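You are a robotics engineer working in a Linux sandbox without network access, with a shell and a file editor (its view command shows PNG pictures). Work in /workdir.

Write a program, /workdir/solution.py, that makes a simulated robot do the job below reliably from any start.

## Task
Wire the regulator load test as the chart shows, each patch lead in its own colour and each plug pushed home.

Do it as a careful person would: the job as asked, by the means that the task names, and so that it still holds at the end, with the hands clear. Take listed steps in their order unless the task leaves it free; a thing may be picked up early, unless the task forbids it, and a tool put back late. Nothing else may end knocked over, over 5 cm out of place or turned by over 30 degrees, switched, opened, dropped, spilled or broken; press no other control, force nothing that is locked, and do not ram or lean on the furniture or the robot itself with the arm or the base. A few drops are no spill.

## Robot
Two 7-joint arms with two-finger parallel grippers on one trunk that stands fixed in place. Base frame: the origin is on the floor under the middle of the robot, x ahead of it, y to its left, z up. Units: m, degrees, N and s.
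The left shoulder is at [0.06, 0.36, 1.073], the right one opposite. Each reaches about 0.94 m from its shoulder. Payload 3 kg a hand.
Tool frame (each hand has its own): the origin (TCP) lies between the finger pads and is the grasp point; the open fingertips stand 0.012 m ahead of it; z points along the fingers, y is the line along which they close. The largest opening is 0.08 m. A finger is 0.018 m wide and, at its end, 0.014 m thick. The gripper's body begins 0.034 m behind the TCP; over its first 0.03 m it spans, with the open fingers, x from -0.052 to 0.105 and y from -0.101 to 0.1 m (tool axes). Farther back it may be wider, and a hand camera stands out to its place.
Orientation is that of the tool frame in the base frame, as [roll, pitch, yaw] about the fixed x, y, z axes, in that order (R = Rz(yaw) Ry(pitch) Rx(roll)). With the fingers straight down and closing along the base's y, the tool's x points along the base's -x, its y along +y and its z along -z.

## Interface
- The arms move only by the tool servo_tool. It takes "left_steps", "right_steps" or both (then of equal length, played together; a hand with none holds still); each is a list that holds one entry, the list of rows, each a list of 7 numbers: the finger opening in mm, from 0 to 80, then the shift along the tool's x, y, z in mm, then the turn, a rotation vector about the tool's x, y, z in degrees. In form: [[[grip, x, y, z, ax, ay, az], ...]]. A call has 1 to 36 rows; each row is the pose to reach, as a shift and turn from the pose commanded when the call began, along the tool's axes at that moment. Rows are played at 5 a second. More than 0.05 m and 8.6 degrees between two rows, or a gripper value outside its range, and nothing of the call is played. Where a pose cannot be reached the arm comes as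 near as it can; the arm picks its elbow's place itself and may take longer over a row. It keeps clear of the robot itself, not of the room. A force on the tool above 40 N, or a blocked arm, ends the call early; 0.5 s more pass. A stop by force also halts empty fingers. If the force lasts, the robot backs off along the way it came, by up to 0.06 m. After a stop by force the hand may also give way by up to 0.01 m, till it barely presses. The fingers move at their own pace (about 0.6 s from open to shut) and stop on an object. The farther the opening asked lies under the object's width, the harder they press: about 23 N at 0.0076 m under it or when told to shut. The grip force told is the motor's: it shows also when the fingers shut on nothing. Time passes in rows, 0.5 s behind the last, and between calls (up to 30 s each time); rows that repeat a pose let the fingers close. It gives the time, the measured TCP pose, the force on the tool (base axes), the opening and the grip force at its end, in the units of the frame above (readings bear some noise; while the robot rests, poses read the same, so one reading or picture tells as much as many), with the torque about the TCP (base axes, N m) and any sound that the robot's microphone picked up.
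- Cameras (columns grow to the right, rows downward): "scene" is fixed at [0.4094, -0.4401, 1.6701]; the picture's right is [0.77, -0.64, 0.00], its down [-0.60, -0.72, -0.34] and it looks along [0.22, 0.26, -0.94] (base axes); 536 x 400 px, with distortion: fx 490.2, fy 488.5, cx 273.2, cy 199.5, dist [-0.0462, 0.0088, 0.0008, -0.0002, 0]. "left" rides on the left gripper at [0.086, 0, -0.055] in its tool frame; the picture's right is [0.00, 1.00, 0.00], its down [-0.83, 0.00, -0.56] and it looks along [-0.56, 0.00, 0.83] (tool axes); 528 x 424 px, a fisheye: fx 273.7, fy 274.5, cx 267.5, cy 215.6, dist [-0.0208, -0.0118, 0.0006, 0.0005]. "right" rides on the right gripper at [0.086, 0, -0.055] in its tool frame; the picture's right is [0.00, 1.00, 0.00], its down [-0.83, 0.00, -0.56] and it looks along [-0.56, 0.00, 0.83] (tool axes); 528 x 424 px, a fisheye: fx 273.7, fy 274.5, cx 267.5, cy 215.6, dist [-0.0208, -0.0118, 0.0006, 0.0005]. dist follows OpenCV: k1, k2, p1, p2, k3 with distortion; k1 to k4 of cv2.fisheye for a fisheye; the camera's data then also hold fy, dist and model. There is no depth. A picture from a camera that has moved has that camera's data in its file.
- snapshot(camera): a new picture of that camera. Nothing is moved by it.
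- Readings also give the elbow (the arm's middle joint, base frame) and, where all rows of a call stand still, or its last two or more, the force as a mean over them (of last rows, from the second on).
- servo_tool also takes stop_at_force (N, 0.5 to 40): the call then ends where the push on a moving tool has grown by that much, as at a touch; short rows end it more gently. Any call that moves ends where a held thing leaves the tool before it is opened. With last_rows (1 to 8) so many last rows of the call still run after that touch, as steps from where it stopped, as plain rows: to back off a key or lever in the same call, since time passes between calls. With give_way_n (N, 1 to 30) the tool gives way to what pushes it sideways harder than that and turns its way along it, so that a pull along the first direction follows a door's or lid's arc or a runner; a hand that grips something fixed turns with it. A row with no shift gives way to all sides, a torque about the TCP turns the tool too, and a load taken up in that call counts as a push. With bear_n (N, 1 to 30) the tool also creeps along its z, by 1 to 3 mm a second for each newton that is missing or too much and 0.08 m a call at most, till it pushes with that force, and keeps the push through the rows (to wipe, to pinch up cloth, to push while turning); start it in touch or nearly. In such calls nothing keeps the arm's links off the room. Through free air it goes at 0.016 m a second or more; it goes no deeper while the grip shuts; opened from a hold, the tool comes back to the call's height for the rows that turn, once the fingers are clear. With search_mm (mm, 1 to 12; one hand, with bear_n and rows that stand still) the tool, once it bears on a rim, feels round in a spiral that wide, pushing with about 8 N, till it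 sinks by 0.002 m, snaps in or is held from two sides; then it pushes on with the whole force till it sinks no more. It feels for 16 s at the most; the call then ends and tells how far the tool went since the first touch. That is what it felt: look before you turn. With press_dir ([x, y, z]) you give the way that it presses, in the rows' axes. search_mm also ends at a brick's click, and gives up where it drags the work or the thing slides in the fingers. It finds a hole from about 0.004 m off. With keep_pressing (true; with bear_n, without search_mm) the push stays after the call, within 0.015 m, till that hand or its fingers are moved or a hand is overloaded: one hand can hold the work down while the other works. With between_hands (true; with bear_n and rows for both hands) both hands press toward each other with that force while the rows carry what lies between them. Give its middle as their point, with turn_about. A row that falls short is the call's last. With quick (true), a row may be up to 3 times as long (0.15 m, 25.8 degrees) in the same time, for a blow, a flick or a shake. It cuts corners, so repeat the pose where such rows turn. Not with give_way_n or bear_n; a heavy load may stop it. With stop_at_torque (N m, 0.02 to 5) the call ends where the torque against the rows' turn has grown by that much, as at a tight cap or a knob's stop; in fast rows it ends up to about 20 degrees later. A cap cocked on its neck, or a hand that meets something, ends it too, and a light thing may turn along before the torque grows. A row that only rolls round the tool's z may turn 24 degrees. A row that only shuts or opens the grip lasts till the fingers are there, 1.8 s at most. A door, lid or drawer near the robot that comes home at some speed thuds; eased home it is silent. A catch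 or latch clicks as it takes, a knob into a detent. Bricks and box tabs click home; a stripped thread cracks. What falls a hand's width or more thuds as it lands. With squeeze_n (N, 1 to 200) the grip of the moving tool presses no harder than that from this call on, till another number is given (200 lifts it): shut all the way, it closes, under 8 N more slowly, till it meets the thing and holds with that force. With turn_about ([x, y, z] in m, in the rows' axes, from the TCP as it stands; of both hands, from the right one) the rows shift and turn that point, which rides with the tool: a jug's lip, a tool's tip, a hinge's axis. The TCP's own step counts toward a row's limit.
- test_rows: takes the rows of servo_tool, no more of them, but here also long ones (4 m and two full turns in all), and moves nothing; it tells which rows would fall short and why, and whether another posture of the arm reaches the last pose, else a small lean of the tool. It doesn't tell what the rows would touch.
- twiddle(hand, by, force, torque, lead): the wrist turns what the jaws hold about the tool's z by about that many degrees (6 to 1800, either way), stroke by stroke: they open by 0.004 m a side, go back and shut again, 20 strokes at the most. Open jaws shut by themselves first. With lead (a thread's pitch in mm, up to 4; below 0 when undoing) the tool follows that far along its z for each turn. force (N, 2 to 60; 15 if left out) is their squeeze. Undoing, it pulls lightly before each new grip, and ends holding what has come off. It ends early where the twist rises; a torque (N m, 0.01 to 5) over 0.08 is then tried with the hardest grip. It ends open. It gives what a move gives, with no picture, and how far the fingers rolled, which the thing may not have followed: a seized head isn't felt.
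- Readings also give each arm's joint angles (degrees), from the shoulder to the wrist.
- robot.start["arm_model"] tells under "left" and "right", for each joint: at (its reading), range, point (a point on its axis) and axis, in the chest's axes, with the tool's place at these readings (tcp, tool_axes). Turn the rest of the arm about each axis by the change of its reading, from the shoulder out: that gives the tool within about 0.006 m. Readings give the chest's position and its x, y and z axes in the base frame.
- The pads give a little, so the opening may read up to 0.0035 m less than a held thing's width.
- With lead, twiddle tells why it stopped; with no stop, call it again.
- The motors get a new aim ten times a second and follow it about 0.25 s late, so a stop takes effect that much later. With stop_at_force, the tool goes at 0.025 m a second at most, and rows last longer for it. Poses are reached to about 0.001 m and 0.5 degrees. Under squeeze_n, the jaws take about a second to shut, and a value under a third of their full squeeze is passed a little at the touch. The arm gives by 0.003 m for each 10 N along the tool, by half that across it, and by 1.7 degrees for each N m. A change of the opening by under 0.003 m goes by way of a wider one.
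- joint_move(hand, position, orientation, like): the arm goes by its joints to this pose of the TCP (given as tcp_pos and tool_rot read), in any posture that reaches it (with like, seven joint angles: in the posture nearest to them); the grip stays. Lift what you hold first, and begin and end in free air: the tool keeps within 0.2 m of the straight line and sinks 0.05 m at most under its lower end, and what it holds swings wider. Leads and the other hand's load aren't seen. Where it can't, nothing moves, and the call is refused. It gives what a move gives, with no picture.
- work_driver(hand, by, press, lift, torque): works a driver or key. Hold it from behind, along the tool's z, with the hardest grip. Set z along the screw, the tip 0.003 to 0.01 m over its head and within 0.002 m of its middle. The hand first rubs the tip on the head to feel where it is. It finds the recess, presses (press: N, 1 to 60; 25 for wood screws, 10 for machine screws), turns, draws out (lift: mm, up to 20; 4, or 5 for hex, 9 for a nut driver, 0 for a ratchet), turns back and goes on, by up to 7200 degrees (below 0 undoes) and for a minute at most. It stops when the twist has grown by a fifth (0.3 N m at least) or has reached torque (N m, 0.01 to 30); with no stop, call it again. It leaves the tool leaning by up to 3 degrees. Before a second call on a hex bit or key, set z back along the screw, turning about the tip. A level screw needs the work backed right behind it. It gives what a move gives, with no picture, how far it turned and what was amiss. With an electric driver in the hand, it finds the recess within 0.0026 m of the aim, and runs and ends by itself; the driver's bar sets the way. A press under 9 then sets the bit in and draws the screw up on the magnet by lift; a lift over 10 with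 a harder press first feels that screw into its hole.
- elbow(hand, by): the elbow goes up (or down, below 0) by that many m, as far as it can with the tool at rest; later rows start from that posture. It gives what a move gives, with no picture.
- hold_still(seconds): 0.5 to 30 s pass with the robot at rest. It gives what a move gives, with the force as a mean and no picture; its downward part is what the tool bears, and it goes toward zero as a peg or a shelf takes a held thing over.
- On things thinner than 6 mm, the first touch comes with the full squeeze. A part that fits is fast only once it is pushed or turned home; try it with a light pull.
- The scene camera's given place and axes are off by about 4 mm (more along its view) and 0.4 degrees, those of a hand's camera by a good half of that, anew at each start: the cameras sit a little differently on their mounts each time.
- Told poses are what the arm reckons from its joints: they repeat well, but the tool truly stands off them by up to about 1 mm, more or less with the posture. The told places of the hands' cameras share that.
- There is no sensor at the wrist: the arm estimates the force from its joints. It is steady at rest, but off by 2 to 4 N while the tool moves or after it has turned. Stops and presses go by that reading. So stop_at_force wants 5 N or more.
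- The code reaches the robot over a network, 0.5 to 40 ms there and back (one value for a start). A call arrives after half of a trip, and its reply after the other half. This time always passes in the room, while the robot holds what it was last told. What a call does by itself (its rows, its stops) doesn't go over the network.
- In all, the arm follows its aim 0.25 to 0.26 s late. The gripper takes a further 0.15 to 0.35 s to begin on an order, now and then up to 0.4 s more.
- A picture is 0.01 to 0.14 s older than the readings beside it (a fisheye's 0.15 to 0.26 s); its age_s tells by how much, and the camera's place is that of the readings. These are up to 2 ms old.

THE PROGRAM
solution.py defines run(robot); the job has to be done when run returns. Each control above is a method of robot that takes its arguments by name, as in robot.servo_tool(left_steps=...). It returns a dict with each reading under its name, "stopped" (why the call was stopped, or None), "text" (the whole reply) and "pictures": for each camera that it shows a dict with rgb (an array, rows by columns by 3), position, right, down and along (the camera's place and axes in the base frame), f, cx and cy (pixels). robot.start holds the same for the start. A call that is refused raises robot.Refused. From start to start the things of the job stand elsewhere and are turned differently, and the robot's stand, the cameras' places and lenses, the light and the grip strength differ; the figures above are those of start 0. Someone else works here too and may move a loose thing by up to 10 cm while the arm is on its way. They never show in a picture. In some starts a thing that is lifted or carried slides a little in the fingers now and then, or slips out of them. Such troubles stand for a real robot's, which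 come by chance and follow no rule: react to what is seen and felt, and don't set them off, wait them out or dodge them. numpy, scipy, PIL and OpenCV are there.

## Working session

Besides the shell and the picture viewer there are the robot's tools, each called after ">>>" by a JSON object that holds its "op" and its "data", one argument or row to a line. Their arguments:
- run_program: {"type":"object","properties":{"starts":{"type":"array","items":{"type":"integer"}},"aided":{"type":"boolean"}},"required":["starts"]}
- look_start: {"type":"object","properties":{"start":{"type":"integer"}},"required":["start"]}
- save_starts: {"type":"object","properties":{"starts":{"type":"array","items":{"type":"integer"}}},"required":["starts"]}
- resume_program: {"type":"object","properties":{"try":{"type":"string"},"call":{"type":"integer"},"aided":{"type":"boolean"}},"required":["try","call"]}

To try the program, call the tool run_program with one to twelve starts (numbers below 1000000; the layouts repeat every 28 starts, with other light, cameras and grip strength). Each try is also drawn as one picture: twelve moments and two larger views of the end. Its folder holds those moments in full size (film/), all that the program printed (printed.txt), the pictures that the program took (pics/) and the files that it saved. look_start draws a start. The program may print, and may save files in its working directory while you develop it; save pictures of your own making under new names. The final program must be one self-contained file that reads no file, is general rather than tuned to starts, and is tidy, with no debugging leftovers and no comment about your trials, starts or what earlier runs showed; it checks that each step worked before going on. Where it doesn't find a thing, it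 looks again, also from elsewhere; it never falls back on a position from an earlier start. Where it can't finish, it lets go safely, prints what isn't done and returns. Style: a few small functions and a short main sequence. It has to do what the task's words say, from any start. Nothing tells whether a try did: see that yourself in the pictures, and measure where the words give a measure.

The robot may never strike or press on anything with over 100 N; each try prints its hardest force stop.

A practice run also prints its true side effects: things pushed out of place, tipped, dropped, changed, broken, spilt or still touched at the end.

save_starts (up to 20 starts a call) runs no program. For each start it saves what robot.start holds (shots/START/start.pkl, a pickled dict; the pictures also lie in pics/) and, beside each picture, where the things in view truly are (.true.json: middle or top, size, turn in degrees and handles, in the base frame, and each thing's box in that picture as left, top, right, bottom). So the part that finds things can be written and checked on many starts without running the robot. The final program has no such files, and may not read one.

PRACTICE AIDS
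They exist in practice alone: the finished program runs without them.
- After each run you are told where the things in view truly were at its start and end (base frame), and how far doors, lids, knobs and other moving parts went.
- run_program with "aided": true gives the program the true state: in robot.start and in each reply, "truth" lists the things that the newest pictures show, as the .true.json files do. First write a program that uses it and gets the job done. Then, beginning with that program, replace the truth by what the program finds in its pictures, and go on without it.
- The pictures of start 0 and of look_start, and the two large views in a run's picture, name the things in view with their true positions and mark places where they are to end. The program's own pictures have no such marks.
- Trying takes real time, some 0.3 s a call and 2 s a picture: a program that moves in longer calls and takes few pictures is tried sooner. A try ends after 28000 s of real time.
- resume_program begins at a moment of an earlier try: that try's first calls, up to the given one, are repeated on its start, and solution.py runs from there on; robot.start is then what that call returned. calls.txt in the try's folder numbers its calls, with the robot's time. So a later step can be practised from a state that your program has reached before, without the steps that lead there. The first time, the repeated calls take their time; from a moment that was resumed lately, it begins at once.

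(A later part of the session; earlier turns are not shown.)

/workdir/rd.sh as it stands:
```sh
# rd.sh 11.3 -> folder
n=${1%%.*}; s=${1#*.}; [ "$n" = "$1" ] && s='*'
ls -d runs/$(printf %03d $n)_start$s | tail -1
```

>>> {"op": "run_program", "data": {
  "starts": [4,7,10,12,3,6,11,13,14,15,16,17],
  "aided": true
}}

```text
start 4: the program ran to its end; ended at 1141 s after 760 calls; force stops 0; side effects: none; picture: runs/021_start4/film.png
truly, at the start (base frame, m): yellow patch lead middle [0.669, 0.024, 0.753]; yellow patch plug middle [0.58, 0.063, 0.756], turned -102.0 degrees; yellow patch plug middle [0.572, 0.02, 0.756], turned -100.0 degrees; green patch lead middle [0.63, -0.034, 0.753]; green patch plug middle [0.533, -0.029, 0.756], turned -79.0 degrees; green patch plug middle [0.541, -0.072, 0.756], turned -79.0 degrees; black patch lead middle [0.721, -0.18, 0.759]; black patch plug middle [0.652, -0.185, 0.756], turned -74.0 degrees; black patch plug middle [0.665, -0.227, 0.756], turned -74.0 degrees; red patch lead middle [0.62, -0.194, 0.753]; red patch plug middle [0.524, -0.209, 0.756], turned -68.0 degrees; red patch plug middle [0.541, -0.25, 0.756], turned -68.0 degrees; blue patch lead middle [0.775, -0.463, 0.753]; blue patch plug middle [0.681, -0.439, 0.756], turned -91.0 degrees; blue patch plug middle [0.68, -0.483, 0.756], turned -91.0 degrees; logic analyser middle [0.64, 0.23, 0.758], turned 7.0 degrees
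truly, at the end (base frame, m): yellow patch lead middle [0.762, -0.113, 0.831]; yellow patch plug middle [0.764, -0.01, 0.799], turned 135.0 degrees; yellow patch plug middle [0.764, -0.171, 0.799], turned 180.0 degrees; green patch lead middle [0.805, -0.304, 0.827]; green patch plug middle [0.764, -0.291, 0.799], turned -90.0 degrees; green patch plug middle [0.764, -0.35, 0.799], turned 45.0 degrees; black patch lead middle [0.763, -0.138, 0.809]; black patch plug middle [0.764, -0.112, 0.799], turned -90.0 degrees; black patch plug middle [0.764, -0.211, 0.799], turned 45.0 degrees; red patch lead middle [0.814, -0.022, 0.843]; red patch plug middle [0.764, 0.03, 0.799], turned -135.0 degrees; red patch plug middle [0.764, -0.072, 0.799], turned -90.0 degrees; blue patch lead middle [0.768, -0.329, 0.816]; blue patch plug middle [0.764, -0.251, 0.799], turned -90.0 degrees; blue patch plug middle [0.764, -0.39, 0.799], turned -45.0 degrees; brown kit box inner wall middle [0.537, 0.43, 0.751], turned to 0.0 degrees (shut 90.0, open 0.0)
truly, parts that move: brown kit box inner wall turns from 90 (shut) to 0 (open) degrees: 0 at the start, 0 to 0 on the way, 0 at the end
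SUM z [] 10
SUM cpu 86 calls 760 pics 80 bla+ bla+ red+ red+ yel- yel+ yel+ gre+ gre+ blu+ blu+

start 7: the program ran to its end; ended at 1070 s after 674 calls; force stops 0; side effects: none; picture: runs/021_start7/film.png
truly, at the start (base frame, m): yellow patch lead middle [0.579, -0.007, 0.753]; yellow patch plug middle [0.482, -0.007, 0.756], turned -77.0 degrees; yellow patch plug middle [0.492, -0.05, 0.756], turned -77.0 degrees; green patch lead middle [0.653, -0.144, 0.754]; green patch plug middle [0.588, -0.115, 0.756], turned -108.0 degrees; green patch plug middle [0.574, -0.156, 0.756], turned -108.0 degrees; black patch lead middle [0.635, -0.236, 0.753]; black patch plug middle [0.547, -0.207, 0.756], turned -90.0 degrees; black patch plug middle [0.547, -0.251, 0.756], turned -90.0 degrees; red patch lead middle [0.597, -0.34, 0.753]; red patch plug middle [0.507, -0.302, 0.756], turned -100.0 degrees; red patch plug middle [0.5, -0.346, 0.756], turned -100.0 degrees; blue patch lead middle [0.696, -0.543, 0.753]; blue patch plug middle [0.635, -0.467, 0.756], turned -128.0 degrees; blue patch plug middle [0.608, -0.501, 0.756], turned -128.0 degrees; logic analyser middle [0.59, 0.18, 0.758], turned 7.0 degrees
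truly, at the end (base frame, m): yellow patch lead middle [0.725, -0.146, 0.84]; yellow patch plug middle [0.714, -0.06, 0.799], turned 180.0 degrees; yellow patch plug middle [0.714, -0.221, 0.799], turned -90.0 degrees; green patch lead middle [0.74, -0.346, 0.856]; green patch plug middle [0.714, -0.341, 0.799], turned -48.0 degrees; green patch plug middle [0.714, -0.4, 0.799], turned -90.0 degrees; black patch lead middle [0.756, -0.213, 0.858]; black patch plug middle [0.714, -0.162, 0.799], turned -135.0 degrees; black patch plug middle [0.714, -0.261, 0.799], turned -91.0 degrees; red patch lead middle [0.756, -0.076, 0.822]; red patch plug middle [0.714, -0.02, 0.799], turned -180.0 degrees; red patch plug middle [0.714, -0.122, 0.799], turned -89.0 degrees; blue patch lead middle [0.706, -0.385, 0.815]; blue patch plug middle [0.714, -0.301, 0.799], turned 136.0 degrees; blue patch plug middle [0.714, -0.44, 0.799], turned -134.0 degrees; brown kit box left front ear middle [0.531, 0.491, 0.751], turned to -0.0 degrees (shut 90.0, open 0.0)
truly, parts that move: brown kit box left front ear turns from 90 (shut) to 0 (open) degrees: -0 at the start, -0 to -0 on the way, -0 at the end
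SUM z [] 10
SUM cpu 94 calls 674 pics 81 bla+ bla+ red+ red+ yel+ yel+ gre+ gre+ blu- blu- blu+ blu+

start 10: the program ran to its end; ended at 1294 s after 797 calls; force stops 0; side effects: none; picture: runs/021_start10/film.png
truly, at the start (base frame, m): yellow patch lead middle [0.646, -0.041, 0.753]; yellow patch plug middle [0.568, 0.018, 0.756], turned -114.0 degrees; yellow patch plug middle [0.55, -0.023, 0.756], turned -114.0 degrees; green patch lead middle [0.693, -0.142, 0.755]; green patch plug middle [0.629, -0.068, 0.756], turned -113.0 degrees; green patch plug middle [0.612, -0.107, 0.756], turned -114.0 degrees; black patch lead middle [0.702, -0.184, 0.754]; black patch plug middle [0.636, -0.16, 0.756], turned -102.0 degrees; black patch plug middle [0.627, -0.203, 0.756], turned -102.0 degrees; red patch lead middle [0.699, -0.29, 0.753]; red patch plug middle [0.632, -0.274, 0.756], turned -109.0 degrees; red patch plug middle [0.618, -0.315, 0.756], turned -109.0 degrees; blue patch lead middle [0.692, -0.465, 0.774]; blue patch plug middle [0.682, -0.445, 0.756], turned -127.0 degrees; blue patch plug middle [0.655, -0.48, 0.756], turned -127.0 degrees; logic analyser middle [0.64, 0.23, 0.758], turned 7.0 degrees
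truly, at the end (base frame, m): yellow patch lead middle [0.762, -0.095, 0.84]; yellow patch plug middle [0.764, -0.171, 0.799], turned -90.0 degrees; yellow patch plug middle [0.764, -0.01, 0.799], turned 90.0 degrees; green patch lead middle [0.757, -0.35, 0.812]; green patch plug middle [0.764, -0.291, 0.799], turned 136.0 degrees; green patch plug middle [0.764, -0.35, 0.799], turned -90.0 degrees; black patch lead middle [0.786, -0.142, 0.862]; black patch plug middle [0.764, -0.112, 0.799], turned -90.0 degrees; black patch plug middle [0.764, -0.211, 0.799], turned -89.0 degrees; red patch lead middle [0.8, 0.003, 0.846]; red patch plug middle [0.764, 0.03, 0.799], turned -130.0 degrees; red patch plug middle [0.764, -0.072, 0.799], turned -89.0 degrees; blue patch lead middle [0.614, -0.181, 0.765]; blue patch plug middle [0.653, -0.191, 0.756], turned 4.0 degrees; blue patch plug middle [0.608, -0.243, 0.757], turned -85.0 degrees; brown kit box inner wall middle [0.537, 0.43, 0.751], turned to 0.0 degrees (shut 90.0, open 0.0)
truly, parts that move: brown kit box inner wall turns from 90 (shut) to 0 (open) degrees: 0 at the start, 0 to 0 on the way, 0 at the end
Not done: the blue lead isn't plugged into OUT -.
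Not done: the blue lead isn't plugged into LOAD -.
SUM z [0.756, 0.757] 10
SUM cpu 118 calls 797 pics 94 bla+ bla+ red+ red+ yel- yel+ yel+ gre+ gre+ blu- blu- blu- blu- blu- blu- blu- blu- blu- blu-

start 12: the program ran to its end; ended at 1179 s after 747 calls; force stops 0; side effects: none; picture: runs/021_start12/film.png
truly, at the start (base frame, m): yellow patch lead middle [0.608, -0.115, 0.754]; yellow patch plug middle [0.537, -0.041, 0.756], turned -126.0 degrees; yellow patch plug middle [0.529, -0.072, 0.756], turned -135.0 degrees; green patch lead middle [0.586, -0.135, 0.755]; green patch plug middle [0.497, -0.115, 0.757], turned 72.0 degrees; green patch plug middle [0.496, -0.163, 0.756], turned 114.0 degrees; black patch lead middle [0.583, -0.253, 0.753]; black patch plug middle [0.486, -0.254, 0.756], turned -76.0 degrees; black patch plug middle [0.496, -0.297, 0.756], turned -76.0 degrees; red patch lead middle [0.6, -0.368, 0.753]; red patch plug middle [0.508, -0.336, 0.756], turned -96.0 degrees; red patch plug middle [0.504, -0.38, 0.756], turned -96.0 degrees; blue patch lead middle [0.664, -0.442, 0.755]; blue patch plug middle [0.613, -0.466, 0.756], turned -62.0 degrees; blue patch plug middle [0.633, -0.505, 0.756], turned -62.0 degrees; logic analyser middle [0.59, 0.13, 0.758], turned 7.0 degrees
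truly, at the end (base frame, m): yellow patch lead middle [0.724, -0.206, 0.835]; yellow patch plug middle [0.714, -0.11, 0.799], turned 90.0 degrees; yellow patch plug middle [0.714, -0.271, 0.799], turned -89.0 degrees; green patch lead middle [0.762, -0.41, 0.834]; green patch plug middle [0.714, -0.391, 0.799], turned -89.0 degrees; green patch plug middle [0.714, -0.45, 0.799], turned 0.0 degrees; black patch lead middle [0.763, -0.262, 0.837]; black patch plug middle [0.714, -0.212, 0.799], turned 180.0 degrees; black patch plug middle [0.714, -0.311, 0.799], turned -89.0 degrees; red patch lead middle [0.762, -0.127, 0.837]; red patch plug middle [0.714, -0.07, 0.799], turned -150.0 degrees; red patch plug middle [0.714, -0.172, 0.799], turned -90.0 degrees; blue patch lead middle [0.691, -0.404, 0.829]; blue patch plug middle [0.714, -0.351, 0.799], turned -88.0 degrees; blue patch plug middle [0.714, -0.49, 0.799], turned 90.0 degrees; brown kit box left front ear middle [0.531, 0.441, 0.751], turned to -0.0 degrees (shut 90.0, open 0.0)
truly, parts that move: brown kit box left front ear turns from 90 (shut) to 0 (open) degrees: -0 at the start, -0 to -0 on the way, -0 at the end
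SUM z [] 10
SUM cpu 93 calls 747 pics 84 bla+ bla+ red+ red+ yel+ yel+ gre+ gre+ blu+ blu- blu- blu+

start 3: the program ran to its end; ended at 862 s after 571 calls; force stops 0; side effects: none; picture: runs/021_start3/film.png
truly, at the start (base frame, m): yellow patch lead middle [0.635, 0.006, 0.753]; yellow patch plug middle [0.569, 0.078, 0.756], turned -124.0 degrees; yellow patch plug middle [0.544, 0.042, 0.756], turned -124.0 degrees; green patch lead middle [0.622, -0.075, 0.753]; green patch plug middle [0.535, -0.031, 0.756], turned -104.0 degrees; green patch plug middle [0.525, -0.074, 0.756], turned -104.0 degrees; black patch lead middle [0.702, -0.17, 0.758]; black patch plug middle [0.614, -0.135, 0.756], turned -77.0 degrees; black patch plug middle [0.624, -0.178, 0.756], turned -77.0 degrees; red patch lead middle [0.629, -0.178, 0.753]; red patch plug middle [0.531, -0.18, 0.756], turned -76.0 degrees; red patch plug middle [0.542, -0.223, 0.756], turned -76.0 degrees; blue patch lead middle [0.726, -0.502, 0.753]; blue patch plug middle [0.651, -0.44, 0.756], turned -116.0 degrees; blue patch plug middle [0.631, -0.48, 0.756], turned -116.0 degrees; logic analyser middle [0.64, 0.23, 0.758], turned 7.0 degrees
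truly, at the end (base frame, m): yellow patch lead middle [0.751, -0.106, 0.824]; yellow patch plug middle [0.764, -0.01, 0.799], turned 91.0 degrees; yellow patch plug middle [0.764, -0.171, 0.799], turned -91.0 degrees; green patch lead middle [0.813, -0.322, 0.831]; green patch plug middle [0.764, -0.291, 0.799], turned -90.0 degrees; green patch plug middle [0.764, -0.35, 0.799], turned 0.0 degrees; black patch lead middle [0.794, -0.19, 0.866]; black patch plug middle [0.764, -0.112, 0.799], turned -90.0 degrees; black patch plug middle [0.764, -0.211, 0.799], turned -90.0 degrees; red patch lead middle [0.808, -0.028, 0.827]; red patch plug middle [0.764, 0.03, 0.799], turned -180.0 degrees; red patch plug middle [0.764, -0.072, 0.799], turned -89.0 degrees; blue patch lead middle [0.763, -0.316, 0.818]; blue patch plug middle [0.764, -0.251, 0.799], turned -93.0 degrees; blue patch plug middle [0.764, -0.39, 0.799], turned -1.0 degrees; brown kit box inner wall middle [0.537, 0.43, 0.751], turned to 0.0 degrees (shut 90.0, open 0.0)
truly, parts that move: brown kit box inner wall turns from 90 (shut) to 0 (open) degrees: 0 at the start, 0 to 0 on the way, 0 at the end
SUM z [] 10
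SUM cpu 80 calls 571 pics 74 bla+ bla+ red+ red+ yel+ yel+ gre+ gre+ blu+ blu+

start 6: the program ran to its end; ended at 926 s after 600 calls; force stops 0; side effects: none; picture: runs/021_start6/film.png
truly, at the start (base frame, m): yellow patch lead middle [0.626, 0.058, 0.753]; yellow patch plug middle [0.533, 0.03, 0.756], turned -60.0 degrees; yellow patch plug middle [0.554, -0.008, 0.756], turned -60.0 degrees; green patch lead middle [0.526, -0.071, 0.753]; green patch plug middle [0.429, -0.061, 0.756], turned -83.0 degrees; green patch plug middle [0.434, -0.104, 0.756], turned -83.0 degrees; black patch lead middle [0.607, -0.233, 0.753]; black patch plug middle [0.537, -0.219, 0.756], turned -89.0 degrees; black patch plug middle [0.537, -0.263, 0.756], turned -89.0 degrees; red patch lead middle [0.583, -0.329, 0.753]; red patch plug middle [0.491, -0.311, 0.756], turned -86.0 degrees; red patch plug middle [0.494, -0.355, 0.756], turned -86.0 degrees; blue patch lead middle [0.604, -0.506, 0.753]; blue patch plug middle [0.52, -0.458, 0.756], turned -107.0 degrees; blue patch plug middle [0.507, -0.5, 0.756], turned -107.0 degrees; logic analyser middle [0.54, 0.18, 0.758], turned 7.0 degrees
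truly, at the end (base frame, m): yellow patch lead middle [0.669, -0.152, 0.822]; yellow patch plug middle [0.664, -0.06, 0.799], turned 90.0 degrees; yellow patch plug middle [0.664, -0.221, 0.799], turned -90.0 degrees; green patch lead middle [0.668, -0.371, 0.808]; green patch plug middle [0.664, -0.341, 0.799], turned -91.0 degrees; green patch plug middle [0.664, -0.4, 0.799], turned 0.0 degrees; black patch lead middle [0.684, -0.198, 0.865]; black patch plug middle [0.664, -0.162, 0.799], turned -44.0 degrees; black patch plug middle [0.664, -0.261, 0.799], turned -89.0 degrees; red patch lead middle [0.713, -0.071, 0.839]; red patch plug middle [0.664, -0.02, 0.799], turned -136.0 degrees; red patch plug middle [0.664, -0.122, 0.799], turned -90.0 degrees; blue patch lead middle [0.67, -0.354, 0.826]; blue patch plug middle [0.664, -0.301, 0.799], turned -90.0 degrees; blue patch plug middle [0.664, -0.44, 0.799], turned 45.0 degrees; brown kit box left front ear middle [0.481, 0.491, 0.751], turned to -0.0 degrees (shut 90.0, open 0.0)
truly, parts that move: brown kit box left front ear turns from 90 (shut) to 0 (open) degrees: -0 at the start, -0 to -0 on the way, -0 at the end
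SUM z [] 10
SUM cpu 76 calls 600 pics 74 bla+ bla+ red+ red+ yel+ yel+ gre+ gre+ blu+ blu+

start 11: the program ran to its end; ended at 1085 s after 702 calls; force stops 0; side effects: none; picture: runs/021_start11/film.png
truly, at the start (base frame, m): yellow patch lead middle [0.576, -0.09, 0.753]; yellow patch plug middle [0.481, -0.063, 0.756], turned -83.0 degrees; yellow patch plug middle [0.486, -0.107, 0.756], turned -83.0 degrees; green patch lead middle [0.597, -0.185, 0.753]; green patch plug middle [0.52, -0.148, 0.756], turned -100.0 degrees; green patch plug middle [0.512, -0.191, 0.756], turned -100.0 degrees; black patch lead middle [0.52, -0.231, 0.753]; black patch plug middle [0.424, -0.206, 0.756], turned -83.0 degrees; black patch plug middle [0.429, -0.25, 0.756], turned -83.0 degrees; red patch lead middle [0.571, -0.379, 0.753]; red patch plug middle [0.482, -0.338, 0.756], turned -101.0 degrees; red patch plug middle [0.473, -0.381, 0.756], turned -101.0 degrees; blue patch lead middle [0.603, -0.497, 0.76]; blue patch plug middle [0.554, -0.471, 0.756], turned -88.0 degrees; blue patch plug middle [0.555, -0.515, 0.756], turned -88.0 degrees; logic analyser middle [0.54, 0.13, 0.758], turned 7.0 degrees
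truly, at the end (base frame, m): yellow patch lead middle [0.668, -0.203, 0.822]; yellow patch plug middle [0.664, -0.11, 0.799], turned 135.0 degrees; yellow patch plug middle [0.664, -0.271, 0.799], turned -90.0 degrees; green patch lead middle [0.709, -0.418, 0.84]; green patch plug middle [0.664, -0.391, 0.799], turned -88.0 degrees; green patch plug middle [0.664, -0.45, 0.799], turned 0.0 degrees; black patch lead middle [0.707, -0.281, 0.843]; black patch plug middle [0.664, -0.212, 0.799], turned 180.0 degrees; black patch plug middle [0.664, -0.311, 0.799], turned -91.0 degrees; red patch lead middle [0.707, -0.128, 0.824]; red patch plug middle [0.664, -0.07, 0.799], turned -180.0 degrees; red patch plug middle [0.664, -0.172, 0.799], turned -90.0 degrees; blue patch lead middle [0.669, -0.424, 0.85]; blue patch plug middle [0.664, -0.351, 0.799], turned -91.0 degrees; blue patch plug middle [0.664, -0.49, 0.799], turned -44.0 degrees; brown kit box left front ear middle [0.481, 0.441, 0.751], turned to -0.0 degrees (shut 90.0, open 0.0)
truly, parts that move: brown kit box left front ear turns from 90 (shut) to 0 (open) degrees: -0 at the start, -0 to -0 on the way, -0 at the end
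SUM z [] 10
SUM cpu 87 calls 702 pics 90 bla+ bla+ red+ red+ yel+ yel- yel+ gre+ gre+ blu+ blu+

start 13: the program ran to its end; ended at 927 s after 636 calls; force stops 0; side effects: none; picture: runs/021_start13/film.png
truly, at the start (base frame, m): yellow patch lead middle [0.675, 0.115, 0.753]; yellow patch plug middle [0.582, 0.087, 0.756], turned -60.0 degrees; yellow patch plug middle [0.604, 0.049, 0.756], turned -60.0 degrees; green patch lead middle [0.642, -0.14, 0.753]; green patch plug middle [0.568, -0.076, 0.756], turned -118.0 degrees; green patch plug middle [0.549, -0.115, 0.756], turned -115.0 degrees; black patch lead middle [0.619, -0.204, 0.753]; black patch plug middle [0.529, -0.166, 0.756], turned -101.0 degrees; black patch plug middle [0.523, -0.209, 0.756], turned -100.0 degrees; red patch lead middle [0.702, -0.278, 0.761]; red patch plug middle [0.659, -0.244, 0.756], turned -105.0 degrees; red patch plug middle [0.648, -0.286, 0.756], turned -105.0 degrees; blue patch lead middle [0.706, -0.382, 0.753]; blue patch plug middle [0.648, -0.399, 0.756], turned -99.0 degrees; blue patch plug middle [0.641, -0.443, 0.756], turned -99.0 degrees; logic analyser middle [0.64, 0.23, 0.758], turned 7.0 degrees
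truly, at the end (base frame, m): yellow patch lead middle [0.77, -0.091, 0.841]; yellow patch plug middle [0.764, -0.01, 0.799], turned 180.0 degrees; yellow patch plug middle [0.764, -0.171, 0.799], turned -90.0 degrees; green patch lead middle [0.768, -0.322, 0.817]; green patch plug middle [0.764, -0.291, 0.799], turned -90.0 degrees; green patch plug middle [0.764, -0.35, 0.799], turned 46.0 degrees; black patch lead middle [0.809, -0.16, 0.864]; black patch plug middle [0.764, -0.112, 0.799], turned -135.0 degrees; black patch plug middle [0.764, -0.211, 0.799], turned -90.0 degrees; red patch lead middle [0.764, 0.003, 0.854]; red patch plug middle [0.764, 0.03, 0.799], turned 180.0 degrees; red patch plug middle [0.764, -0.072, 0.799], turned -88.0 degrees; blue patch lead middle [0.76, -0.305, 0.826]; blue patch plug middle [0.764, -0.251, 0.799], turned -90.0 degrees; blue patch plug middle [0.764, -0.39, 0.799], turned 91.0 degrees; brown kit box inner wall middle [0.537, 0.43, 0.751], turned to 0.0 degrees (shut 90.0, open 0.0)
truly, parts that move: brown kit box inner wall turns from 90 (shut) to 0 (open) degrees: 0 at the start, 0 to 0 on the way, 0 at the end
SUM z [] 10
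SUM cpu 80 calls 636 pics 74 bla+ bla+ red+ red+ yel+ yel+ gre+ gre+ blu+ blu+

start 14: the program ran to its end; ended at 1458 s after 876 calls; force stops 1, the hardest at 40 N; side effects: none; picture: runs/021_start14/film.png
truly, at the start (base frame, m): yellow patch lead middle [0.632, 0.114, 0.753]; yellow patch plug middle [0.545, 0.07, 0.756], turned -50.0 degrees; yellow patch plug middle [0.574, 0.037, 0.756], turned -50.0 degrees; green patch lead middle [0.639, -0.074, 0.753]; green patch plug middle [0.549, -0.045, 0.756], turned -77.0 degrees; green patch plug middle [0.559, -0.088, 0.756], turned -77.0 degrees; black patch lead middle [0.606, -0.216, 0.753]; black patch plug middle [0.53, -0.156, 0.756], turned -115.0 degrees; black patch plug middle [0.511, -0.196, 0.756], turned -115.0 degrees; red patch lead middle [0.595, -0.307, 0.753]; red patch plug middle [0.511, -0.257, 0.756], turned -108.0 degrees; red patch plug middle [0.498, -0.298, 0.756], turned -108.0 degrees; blue patch lead middle [0.695, -0.442, 0.782]; blue patch plug middle [0.641, -0.372, 0.756], turned -119.0 degrees; blue patch plug middle [0.62, -0.41, 0.756], turned -119.0 degrees; logic analyser middle [0.59, 0.23, 0.758], turned 7.0 degrees
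truly, at the end (base frame, m): yellow patch lead middle [0.72, -0.092, 0.817]; yellow patch plug middle [0.714, -0.01, 0.799], turned -136.0 degrees; yellow patch plug middle [0.714, -0.171, 0.799], turned -90.0 degrees; green patch lead middle [0.705, -0.341, 0.802]; green patch plug middle [0.714, -0.291, 0.799], turned 125.0 degrees; green patch plug middle [0.714, -0.35, 0.799], turned -91.0 degrees; black patch lead middle [0.761, -0.161, 0.861]; black patch plug middle [0.714, -0.112, 0.799], turned -135.0 degrees; black patch plug middle [0.714, -0.211, 0.799], turned -90.0 degrees; red patch lead middle [0.76, -0.026, 0.834]; red patch plug middle [0.714, 0.03, 0.799], turned -90.0 degrees; red patch plug middle [0.714, -0.072, 0.799], turned -48.0 degrees; blue patch lead middle [0.705, -0.305, 0.815]; blue patch plug middle [0.714, -0.251, 0.799], turned -103.0 degrees; blue patch plug middle [0.714, -0.39, 0.799], turned -44.0 degrees; brown kit box inner wall middle [0.487, 0.43, 0.751], turned to 0.0 degrees (shut 90.0, open 0.0)
truly, parts that move: brown kit box inner wall turns from 90 (shut) to 0 (open) degrees: 0 at the start, 0 to 0 on the way, 0 at the end
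SUM z [] 10
SUM cpu 125 calls 876 pics 116 bla+ bla+ red+ red- red+ yel+ yel+ gre- gre- gre+ gre- gre+ blu- blu- blu- blu+ blu+

start 15: the program ran to its end; ended at 1145 s after 781 calls; force stops 0; side effects: none; picture: runs/021_start15/film.png
truly, at the start (base frame, m): yellow patch lead middle [0.702, 0.048, 0.756]; yellow patch plug middle [0.623, 0.1, 0.756], turned -80.0 degrees; yellow patch plug middle [0.63, 0.057, 0.756], turned -80.0 degrees; green patch lead middle [0.69, -0.086, 0.753]; green patch plug middle [0.606, -0.054, 0.756], turned -95.0 degrees; green patch plug middle [0.602, -0.098, 0.756], turned -95.0 degrees; black patch lead middle [0.696, -0.191, 0.753]; black patch plug middle [0.614, -0.187, 0.756], turned -86.0 degrees; black patch plug middle [0.617, -0.231, 0.756], turned -86.0 degrees; red patch lead middle [0.7, -0.291, 0.761]; red patch plug middle [0.659, -0.264, 0.756], turned -96.0 degrees; red patch plug middle [0.654, -0.307, 0.756], turned -96.0 degrees; blue patch lead middle [0.678, -0.372, 0.753]; blue patch plug middle [0.587, -0.405, 0.756], turned -57.0 degrees; blue patch plug middle [0.611, -0.442, 0.756], turned -57.0 degrees; logic analyser middle [0.64, 0.23, 0.758], turned 7.0 degrees
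truly, at the end (base frame, m): yellow patch lead middle [0.777, -0.112, 0.84]; yellow patch plug middle [0.764, -0.01, 0.799], turned -89.0 degrees; yellow patch plug middle [0.764, -0.171, 0.799], turned -88.0 degrees; green patch lead middle [0.811, -0.323, 0.851]; green patch plug middle [0.764, -0.291, 0.799], turned -90.0 degrees; green patch plug middle [0.764, -0.35, 0.799], turned -45.0 degrees; black patch lead middle [0.812, -0.154, 0.841]; black patch plug middle [0.764, -0.112, 0.799], turned -135.0 degrees; black patch plug middle [0.764, -0.211, 0.799], turned -90.0 degrees; red patch lead middle [0.784, -0.014, 0.839]; red patch plug middle [0.764, 0.03, 0.8], turned 135.0 degrees; red patch plug middle [0.764, -0.072, 0.8], turned -90.0 degrees; blue patch lead middle [0.767, -0.307, 0.824]; blue patch plug middle [0.764, -0.251, 0.801], turned -90.0 degrees; blue patch plug middle [0.764, -0.39, 0.799], turned 90.0 degrees; brown kit box inner wall middle [0.537, 0.43, 0.751], turned to 0.0 degrees (shut 90.0, open 0.0)
truly, parts that move: brown kit box inner wall turns from 90 (shut) to 0 (open) degrees: 0 at the start, 0 to 0 on the way, 0 at the end
SUM z [0.8, 0.8, 0.801] 10
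SUM cpu 96 calls 781 pics 96 bla+ bla+ red+ red- red+ yel+ yel+ gre+ gre+ blu+ blu+

start 16: the program ran to its end; ended at 1478 s after 933 calls; force stops 0; side effects: none; picture: runs/021_start16/film.png
truly, at the start (base frame, m): yellow patch lead middle [0.634, 0.004, 0.753]; yellow patch plug middle [0.537, 0.01, 0.756], turned -81.0 degrees; yellow patch plug middle [0.544, -0.034, 0.756], turned -81.0 degrees; green patch lead middle [0.657, -0.105, 0.753]; green patch plug middle [0.564, -0.074, 0.756], turned -95.0 degrees; green patch plug middle [0.56, -0.118, 0.756], turned -95.0 degrees; black patch lead middle [0.703, -0.161, 0.761]; black patch plug middle [0.651, -0.148, 0.756], turned -85.0 degrees; black patch plug middle [0.655, -0.191, 0.756], turned -85.0 degrees; red patch lead middle [0.621, -0.311, 0.753]; red patch plug middle [0.556, -0.238, 0.756], turned -126.0 degrees; red patch plug middle [0.531, -0.273, 0.756], turned -126.0 degrees; blue patch lead middle [0.677, -0.404, 0.753]; blue patch plug middle [0.583, -0.428, 0.756], turned -63.0 degrees; blue patch plug middle [0.603, -0.467, 0.756], turned -63.0 degrees; logic analyser middle [0.64, 0.23, 0.758], turned 7.0 degrees
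truly, at the end (base frame, m): yellow patch lead middle [0.772, -0.105, 0.835]; yellow patch plug middle [0.764, -0.01, 0.799], turned 135.0 degrees; yellow patch plug middle [0.764, -0.171, 0.799], turned -90.0 degrees; green patch lead middle [0.767, -0.318, 0.812]; green patch plug middle [0.764, -0.291, 0.799], turned 90.0 degrees; green patch plug middle [0.764, -0.35, 0.799], turned -89.0 degrees; black patch lead middle [0.774, -0.158, 0.851]; black patch plug middle [0.764, -0.112, 0.799], turned -135.0 degrees; black patch plug middle [0.764, -0.211, 0.799], turned -90.0 degrees; red patch lead middle [0.803, -0.029, 0.822]; red patch plug middle [0.764, 0.03, 0.799], turned -179.0 degrees; red patch plug middle [0.764, -0.072, 0.799], turned -90.0 degrees; blue patch lead middle [0.77, -0.303, 0.826]; blue patch plug middle [0.764, -0.251, 0.799], turned -90.0 degrees; blue patch plug middle [0.764, -0.39, 0.799], turned 45.0 degrees; brown kit box inner wall middle [0.537, 0.43, 0.751], turned to 0.0 degrees (shut 90.0, open 0.0)
truly, parts that move: brown kit box inner wall turns from 90 (shut) to 0 (open) degrees: 0 at the start, 0 to 0 on the way, 0 at the end
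SUM z [] 10
SUM cpu 242 calls 933 pics 118 bla+ bla- bla- bla- bla- bla- bla+ red+ red+ yel+ yel+ gre+ gre+ blu+ blu+

start 17: the program ran to its end; ended at 958 s after 649 calls; force stops 0; side effects: none; picture: runs/021_start17/film.png
truly, at the start (base frame, m): yellow patch lead middle [0.68, 0.016, 0.753]; yellow patch plug middle [0.621, 0.093, 0.756], turned -130.0 degrees; yellow patch plug middle [0.593, 0.059, 0.756], turned -130.0 degrees; green patch lead middle [0.649, -0.062, 0.753]; green patch plug middle [0.555, -0.038, 0.756], turned -91.0 degrees; green patch plug middle [0.554, -0.082, 0.756], turned -91.0 degrees; black patch lead middle [0.678, -0.172, 0.753]; black patch plug middle [0.582, -0.153, 0.756], turned -80.0 degrees; black patch plug middle [0.59, -0.196, 0.756], turned -80.0 degrees; red patch lead middle [0.723, -0.235, 0.776]; red patch plug middle [0.643, -0.273, 0.756], turned -57.0 degrees; red patch plug middle [0.667, -0.31, 0.756], turned -57.0 degrees; blue patch lead middle [0.652, -0.317, 0.753]; blue patch plug middle [0.562, -0.355, 0.756], turned -54.0 degrees; blue patch plug middle [0.589, -0.391, 0.756], turned -54.0 degrees; logic analyser middle [0.64, 0.23, 0.758], turned 7.0 degrees
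truly, at the end (base frame, m): yellow patch lead middle [0.768, -0.087, 0.82]; yellow patch plug middle [0.764, -0.01, 0.799], turned 180.0 degrees; yellow patch plug middle [0.764, -0.171, 0.799], turned -90.0 degrees; green patch lead middle [0.814, -0.328, 0.849]; green patch plug middle [0.764, -0.35, 0.799], turned 135.0 degrees; green patch plug middle [0.764, -0.291, 0.799], turned 90.0 degrees; black patch lead middle [0.755, -0.178, 0.811]; black patch plug middle [0.764, -0.112, 0.799], turned 135.0 degrees; black patch plug middle [0.764, -0.211, 0.799], turned -90.0 degrees; red patch lead middle [0.808, -0.019, 0.825]; red patch plug middle [0.764, 0.03, 0.799], turned -135.0 degrees; red patch plug middle [0.764, -0.072, 0.799], turned -90.0 degrees; blue patch lead middle [0.769, -0.305, 0.823]; blue patch plug middle [0.764, -0.251, 0.799], turned -89.0 degrees; blue patch plug middle [0.764, -0.39, 0.799], turned 91.0 degrees; brown kit box inner wall middle [0.537, 0.43, 0.751], turned to 0.0 degrees (shut 90.0, open 0.0)
truly, parts that move: brown kit box inner wall turns from 90 (shut) to 0 (open) degrees: 0 at the start, 0 to 0 on the way, 0 at the end
SUM z [] 10
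SUM cpu 80 calls 649 pics 80 bla+ bla+ red+ red+ yel+ yel+ gre+ gre+ blu+ blu+
```

```bash
cd /workdir; cp main.py main_v5.py; W=300 python3 at.py 21.10,21.14,21.15,21.16
```

```text
--- 21.10
4 - [31-36] yel R(-193,197,756;-24,0)(-211,157,756;-24,0) G0.2/g22/l40/t50 C.78 e(1,2,0;p0/0) G-0.7/g22/l40/t50 H.56(-0.3)/.49(-0.8) e(1,2,1;p90/88) pk6.3 push9:12.5:21 push6:18.6:22 H.52(-5.8)/.47(-2.1) e(-2,1,0;p90/88) pk12.3 push9:12.8:22 push8:12.8:22 lay
9 - [61-62] blu R(-107,-302,757;-37,2)(-91,-264,771;-43,41) G0.1/g22/l49/t0 BLOCKED:look_closely>go>go_straight
10 - [63-64] blu R(-107,-302,756;-37,1)(-81,-266,758;-39,4) G1.1/g22/l96/t-10 BLOCKED:look_closely>go>go_straight
11 - [65-66] blu R(-107,-302,756;-37,1)(-91,-264,771;-43,37) G0.8/g22/l83/t-30 BLOCKED:look_closely>go>go_straight
12 - [67-68] blu R(-107,-301,757;-37,2)(-93,-263,773;-41,33) G1.3/g22/l57/t0 BLOCKED:look_closely>go>go_straight
13 - [69-70] blu R(-107,-302,756;-37,1)(-92,-264,772;-42,34) G1.9/g22/l86/t-30 BLOCKED:look_closely>go>go_straight
14 - [71-70] blu 
15 - [71-74] blu R(-107,-302,756;-37,3)(-92,-264,771;-42,39) G2.2/g31/l87/t-40 C.64 e(1,1,0;p0/0) G2.2/g22/l100/t-10 BLOCKED:look_closely>go>go_straight
16 - [75-76] blu R(-107,-302,756;-37,2)(-92,-264,772;-42,35) G2.3/g22/l55/t0 BLOCKED:look_closely>go>go_straight
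17 - [77-80] blu R(-107,-302,756;-37,0)(-91,-264,771;-42,40) G2.2/g30/l86/t-40 C.33
18 - [81-86] blu R(-107,-302,756;-37,2) G5.9/g61/l96/t-10 C.69 e(2,0,0;p0/0) G4.6/g45/l90/t0 lay H.55(10.8)/.50(6.9) e(2,2,0;p75/68) pk0.8,2.7 sea8.2 str-21.1 push7:21.2:14 push10:16.5:24 H.58(-2.7)/.52(-3.0) e(-1,1,1;p90/88) pk12.4 push9:13.0:23 push8:16.7:22 lay
19 - [87-93] end bla:.77/-/-0.4 bla:.8/-/0.2 red:.61/-/-0.2 red:.67/-/-0.4 yel:.64/-/1.0 yel:.67/-/0.0 gre:.64/-/0.6 gre:.71/-/0.0 Notdone:theblueleadisn'tpluggedintoOUT-. Notdone:theblueleadisn'tpluggedintoLOAD-
--- 21.14
3 - [25-29] red R(-165,156,759;4,15) G4.0/g43/l90/t-20 C.78 e(2,2,-1;p15/15) G3.3/g43/l89/t-20 lay H.45(-8.2)/.43(-16.0) e(-3,1,1;p75/90) lay
7 - [48-51] gre R(-162,109,756;27,-1)(-149,99,756;15,-2) G4.5/g45/l92/t0 C.7 e(1,2,0;p0/0) G4.0/g45/l90/t0 STOP#408:the_force_on_the_tool_passe
8 - [52-55] gre R(-169,114,756;-10,1)(-145,97,756;-20,-2) G0.1/g22/l39/t50 C.73 e(0,1,0;p0/0) G-0.4/g22/l50/t40
10 - [62-65] gre R(-111,-180,759;168,14) G0.3/g22/l56/t20 C.42
12 - [73-74] blu R(-88,-233,756;-33,1)(-71,-190,756;-37,3) G0.9/g22/l89/t0 BLOCKED:look_closely>go>go_straight
13 - [75-78] blu R(-88,-232,756;-33,2)(-71,-190,757;-37,5) G1.5/g22/l115/t-30 C.74 e(1,0,0;p0/0) G0.9/g22/l120/t-30 lay STOP#604:the_arm_was_blocked_(forear STOP#605:the_arm_was_blocked_(forear STOP#607:the_arm_was_blocked;_the_co STOP#608:the_arm_was_blocked;_the_co BLOCKED:carry>go>go_straight STOP#609
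14 - [79-83] blu R(-159,-191,755;6,0)(-130,-204,756;-9,-3) G0.7/g22/l60/t30 C.72 e(1,1,0;p0/0) G-0.1/g22/l50/t40 lay H.53(-8.8)/.48(3.8) e(5,1,-1;p90/74) lay
17 - [96-115] end bla:.79/-/0.8 bla:.82/-/0.0 red:.61/-/0.6 red:.64/-/0.0 yel:.66/-/0.6 yel:.67/-/-0.4 gre:.65/-/-0.8 gre:.54/-/0.4 blu:.68/-/0.6 blu:.59/-/2.0 push9:14.2:22 bla:.78/-/0.4 bla:.82/-/0.0 red:.61/-/-0.8 red:.64/-/0.2 yel:.65/-/0.8 yel:.67/-/-0.4 gre:.66/-/-1.4 gre:.54/-/0.6 blu:.69/-/0.8 bl
--- 21.15
3 - [25-33] red R R(21,125,803;134,27) G3.5/g32/l50/t10 C.77 e(-1,1,1;p25/26) G2.1/g33/l52/t10 lay BLOCKED:set_on_table>go>go_straight BLOCKED:get_clear>go>go_straight CAUGHT[-0.14,0.13,0.92,-10.0] BLOCKED:get_clear>go>go_straight CAUGHT[-0.08,0.13,0.83,10.0] BLOCKED:get_clear>go>go_straight CAUGHT[-0.0
11 - [76-95] end bla:.77/-/-0.8 bla:.79/-/-1.2 red:.61/-/0.6 red:.68/-/1.4 yel:.64/-/-0.2 yel:.64/-/4.2 push7:13.1:22 gre:.64/-/0.0 gre:.66/-/-0.2 blu:.7/-/0.8 blu:.6/-/0.6 bla:.77/-/-1.0 bla:.78/-/-0.8 red:.6/-/0.4 red:.67/-/1.0 yel:.64/-/0.0 yel:.59/-/2.4 push8:14.1:22 gre:.65/-/0.4 gre:.66/-/0.0 blu:.
--- 21.16
1 - [13-16] bla R(-41,9,765;40,27) G2.3/g32/l90/t-30 C.47
2 - [17-30] bla R R(0,-210,787;126,41) R R(-1,-210,788;167,45) R R(-5,-25,812;132,-2) R R(1,-210,787;132,43) POP H.61(0.4)/.56(-0.6) e(0,-2,0;p90/89) pk1.6,0.2 push9:16.2:21S
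3 - [31-44] bla R R(-39,-11,762;68,22) R R(-1,-209,789;172,46) R(-40,-8,759;81,9) R(-3,-29,818;121,21) R R(0,-209,787;131,42) POP H.60(-0.3)/.54(-2.2) e(0,-2,0;p90/90) pk7.0 push8:16.2:19S
4 - [45-48] bla R(-51,-16,759;62,13) G4.2/g61/l86/t-20 C.51 e(0,-1,0;p17/15) G3.2/g58/l89/t-30
5 - [49-50] bla POP H.59(-1.0)/.53(-0.4) e(0,-2,1;p90/90) pk6.2 push9:15.5:20S
15 - [105-117] end bla:.75/-/-2.0 bla:.81/-/-0.8 red:.61/-/-0.8 red:.73/-/-0.8 yel:.63/-/1.0 yel:.71/-/3.2 push10:15.6:23 gre:.6/-/0.2 gre:.7/-/0.0 blu:.72/-/0.2 blu:.62/-/-1.0 bla:.76/-/-2.0 bla:.81/-/-0.6 red:.61/-/-1.0 red:.73/-/-0.6 yel:.63/-/0.8 yel:.72/-/0.2 gre:.62/-/-1.4 gre:.7/-/0.0 blu:.72/-/0.
```

```bash
cd /workdir && W=300 python3 at.py 21.4,21.7,21.12,21.3,21.6,21.11,21.13,21.17
```

```text
--- 21.4
4 - [31-36] yel R(-181,243,756;-12,-1)(-190,200,756;-10,-2) G0.2/g22/l52/t40 C.76 e(1,-2,0;p0/0) G-0.5/g22/l50/t40 lay H.55(1.4)/.49(-2.2) e(1,-2,0;p86/87) pk5.1 push10:13.8:22 push9:15.4:22 H.45(-2.3)/.44(-3.4) e(-2,-2,1;p90/87) pk-1.0,-0.9,1.2 sea9.6 push9:12.8:22 push5:15.0:23 lay
11 - [73-79] end bla:.62/-/0.6 bla:.79/-/-0.4 red:.62/-/-1.4 red:.7/-/-0.4 yel:.65/-/0.2 yel:.66/-/0.2 gre:.64/-/-0.2 gre:.65/-/0.6 blu:.73/-/0.4 blu:.62/-/1.2
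--- 21.7
8 - [55-56] blu R(-78,-239,756;-39,2)(-105,-273,756;-39,0) G1.4/g22/l108/t-20 BLOCKED:look_closely>go>go_straight
9 - [57-61] blu R(-77,-239,756;-39,0)(-105,-273,756;-39,0) G1.1/g22/l100/t-10 C.75 e(2,0,0;p0/0) G0.7/g22/l110/t-20 lay H.45(-4.8)/.48(-14.2) e(5,1,1;p61/54) lay
12 - [74-80] end bla:.71/-/-2.0 bla:.81/-/-0.2 red:.62/-/0.8 red:.66/-/0.6 yel:.64/-/1.4 yel:.66/-/1.2 gre:.69/-/0.4 gre:.72/-/0.2 blu:.73/-/0.4 blu:.59/-/0.2
--- 21.12
9 - [61-64] blu R(-53,-112,760;72,16) G4.7/g59/l91/t-30 C.77 e(-3,2,2;p16/15) G3.2/g58/l90/t-30
10 - [65-70] blu R(-56,-112,760;62,16) G4.3/g43/l88/t-20 C.79 e(-1,1,0;p18/15) G3.8/g43/l95/t-30 lay H.56(-4.1)/.53(-15.6) e(-4,0,1;p75/90) pk-2.1,-1.9,-1.8,-1.7,-1.8,-1.8,-1.6,-1.6,-1.8,-1.8 sea-1.6 H.57(0.1)/.54(-15.7) e(-4,0,1;p75/90) pk-1.6,-1.6,-1.7,-1.7,-1.8,-1.8,-1.7,-1.5,-1.4,-1.4 sea-1.3 lay
12 - [77-83] end bla:.77/-/-1.4 bla:.8/-/0.2 red:.61/-/0.6 red:.67/-/-0.2 yel:.64/-/0.8 yel:.67/-/1.2 gre:.6/-/0.0 gre:.61/-/-1.0 blu:.69/-/-0.2 blu:.63/-/-0.6
--- 21.3
10 - [67-73] end bla:.72/-/-1.0 bla:.8/-/-0.8 red:.61/-/-1.0 red:.61/-/-2.0 yel:.63/-/0.2 yel:.65/-/-0.8 gre:.6/-/-1.4 gre:.5/-/0.2 blu:.71/-/-0.4 blu:.61/-/-0.8
--- 21.6
10 - [67-73] end bla:.75/-/1.0 bla:.79/-/-0.6 red:.61/-/-0.2 red:.58/-/-2.0 yel:.63/-/0.2 yel:.69/-/0.4 gre:.63/-/-0.6 gre:.7/-/-0.6 blu:.71/-/-0.6 blu:.62/-/-0.4
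--- 21.11
5 - [37-40] yel R(-186,92,756;-28,2) G0.0/g22/l38/t50 C.77 e(1,-1,0;p0/0) G-0.7/g22/l40/t50
11 - [71-89] end bla:.75/-/-1.4 bla:.81/-/0.2 red:.62/-/-0.4 red:.61/-/-2.0 yel:.64/-/2.2 push6:13.9:23 yel:.66/-/0.4 gre:.71/-/0.4 gre:.72/-/0.6 blu:.75/-/0.2 blu:.6/-/1.2 bla:.76/-/-1.2 bla:.81/-/0.4 red:.62/-/-0.4 red:.62/-/-2.0 yel:.64/-/2.2 push7:14.1:23 yel:.66/-/0.6 gre:.71/-/0.8 gre:.72/-/0.4 blu
--- 21.13
10 - [67-73] end bla:.66/-/-2.0 bla:.82/-/-0.4 red:.62/-/-0.4 red:.67/-/0.0 yel:.66/-/0.2 yel:.68/-/-0.4 gre:.68/-/0.6 gre:.7/-/0.0 blu:.67/-/0.2 blu:.61/-/0.0
--- 21.17
10 - [67-79] end bla:.74/-/0.2 bla:.8/-/-0.6 red:.61/-/0.4 red:.72/-/0.2 yel:.61/-/2.6 push6:12.9:21 yel:.71/-/0.6 gre:.65/-/0.4 gre:.71/-/-0.6 blu:.64/-/0.6 blu:.63/-/-0.4 bla:.74/-/-0.2 bla:.8/-/-0.6 red:.61/-/0.8 red:.71/-/0.6 yel:.61/-/1.6 yel:.72/-/0.6 gre:.64/-/0.8 gre:.71/-/-0.4 blu:.65/-/1.0 blu:
```

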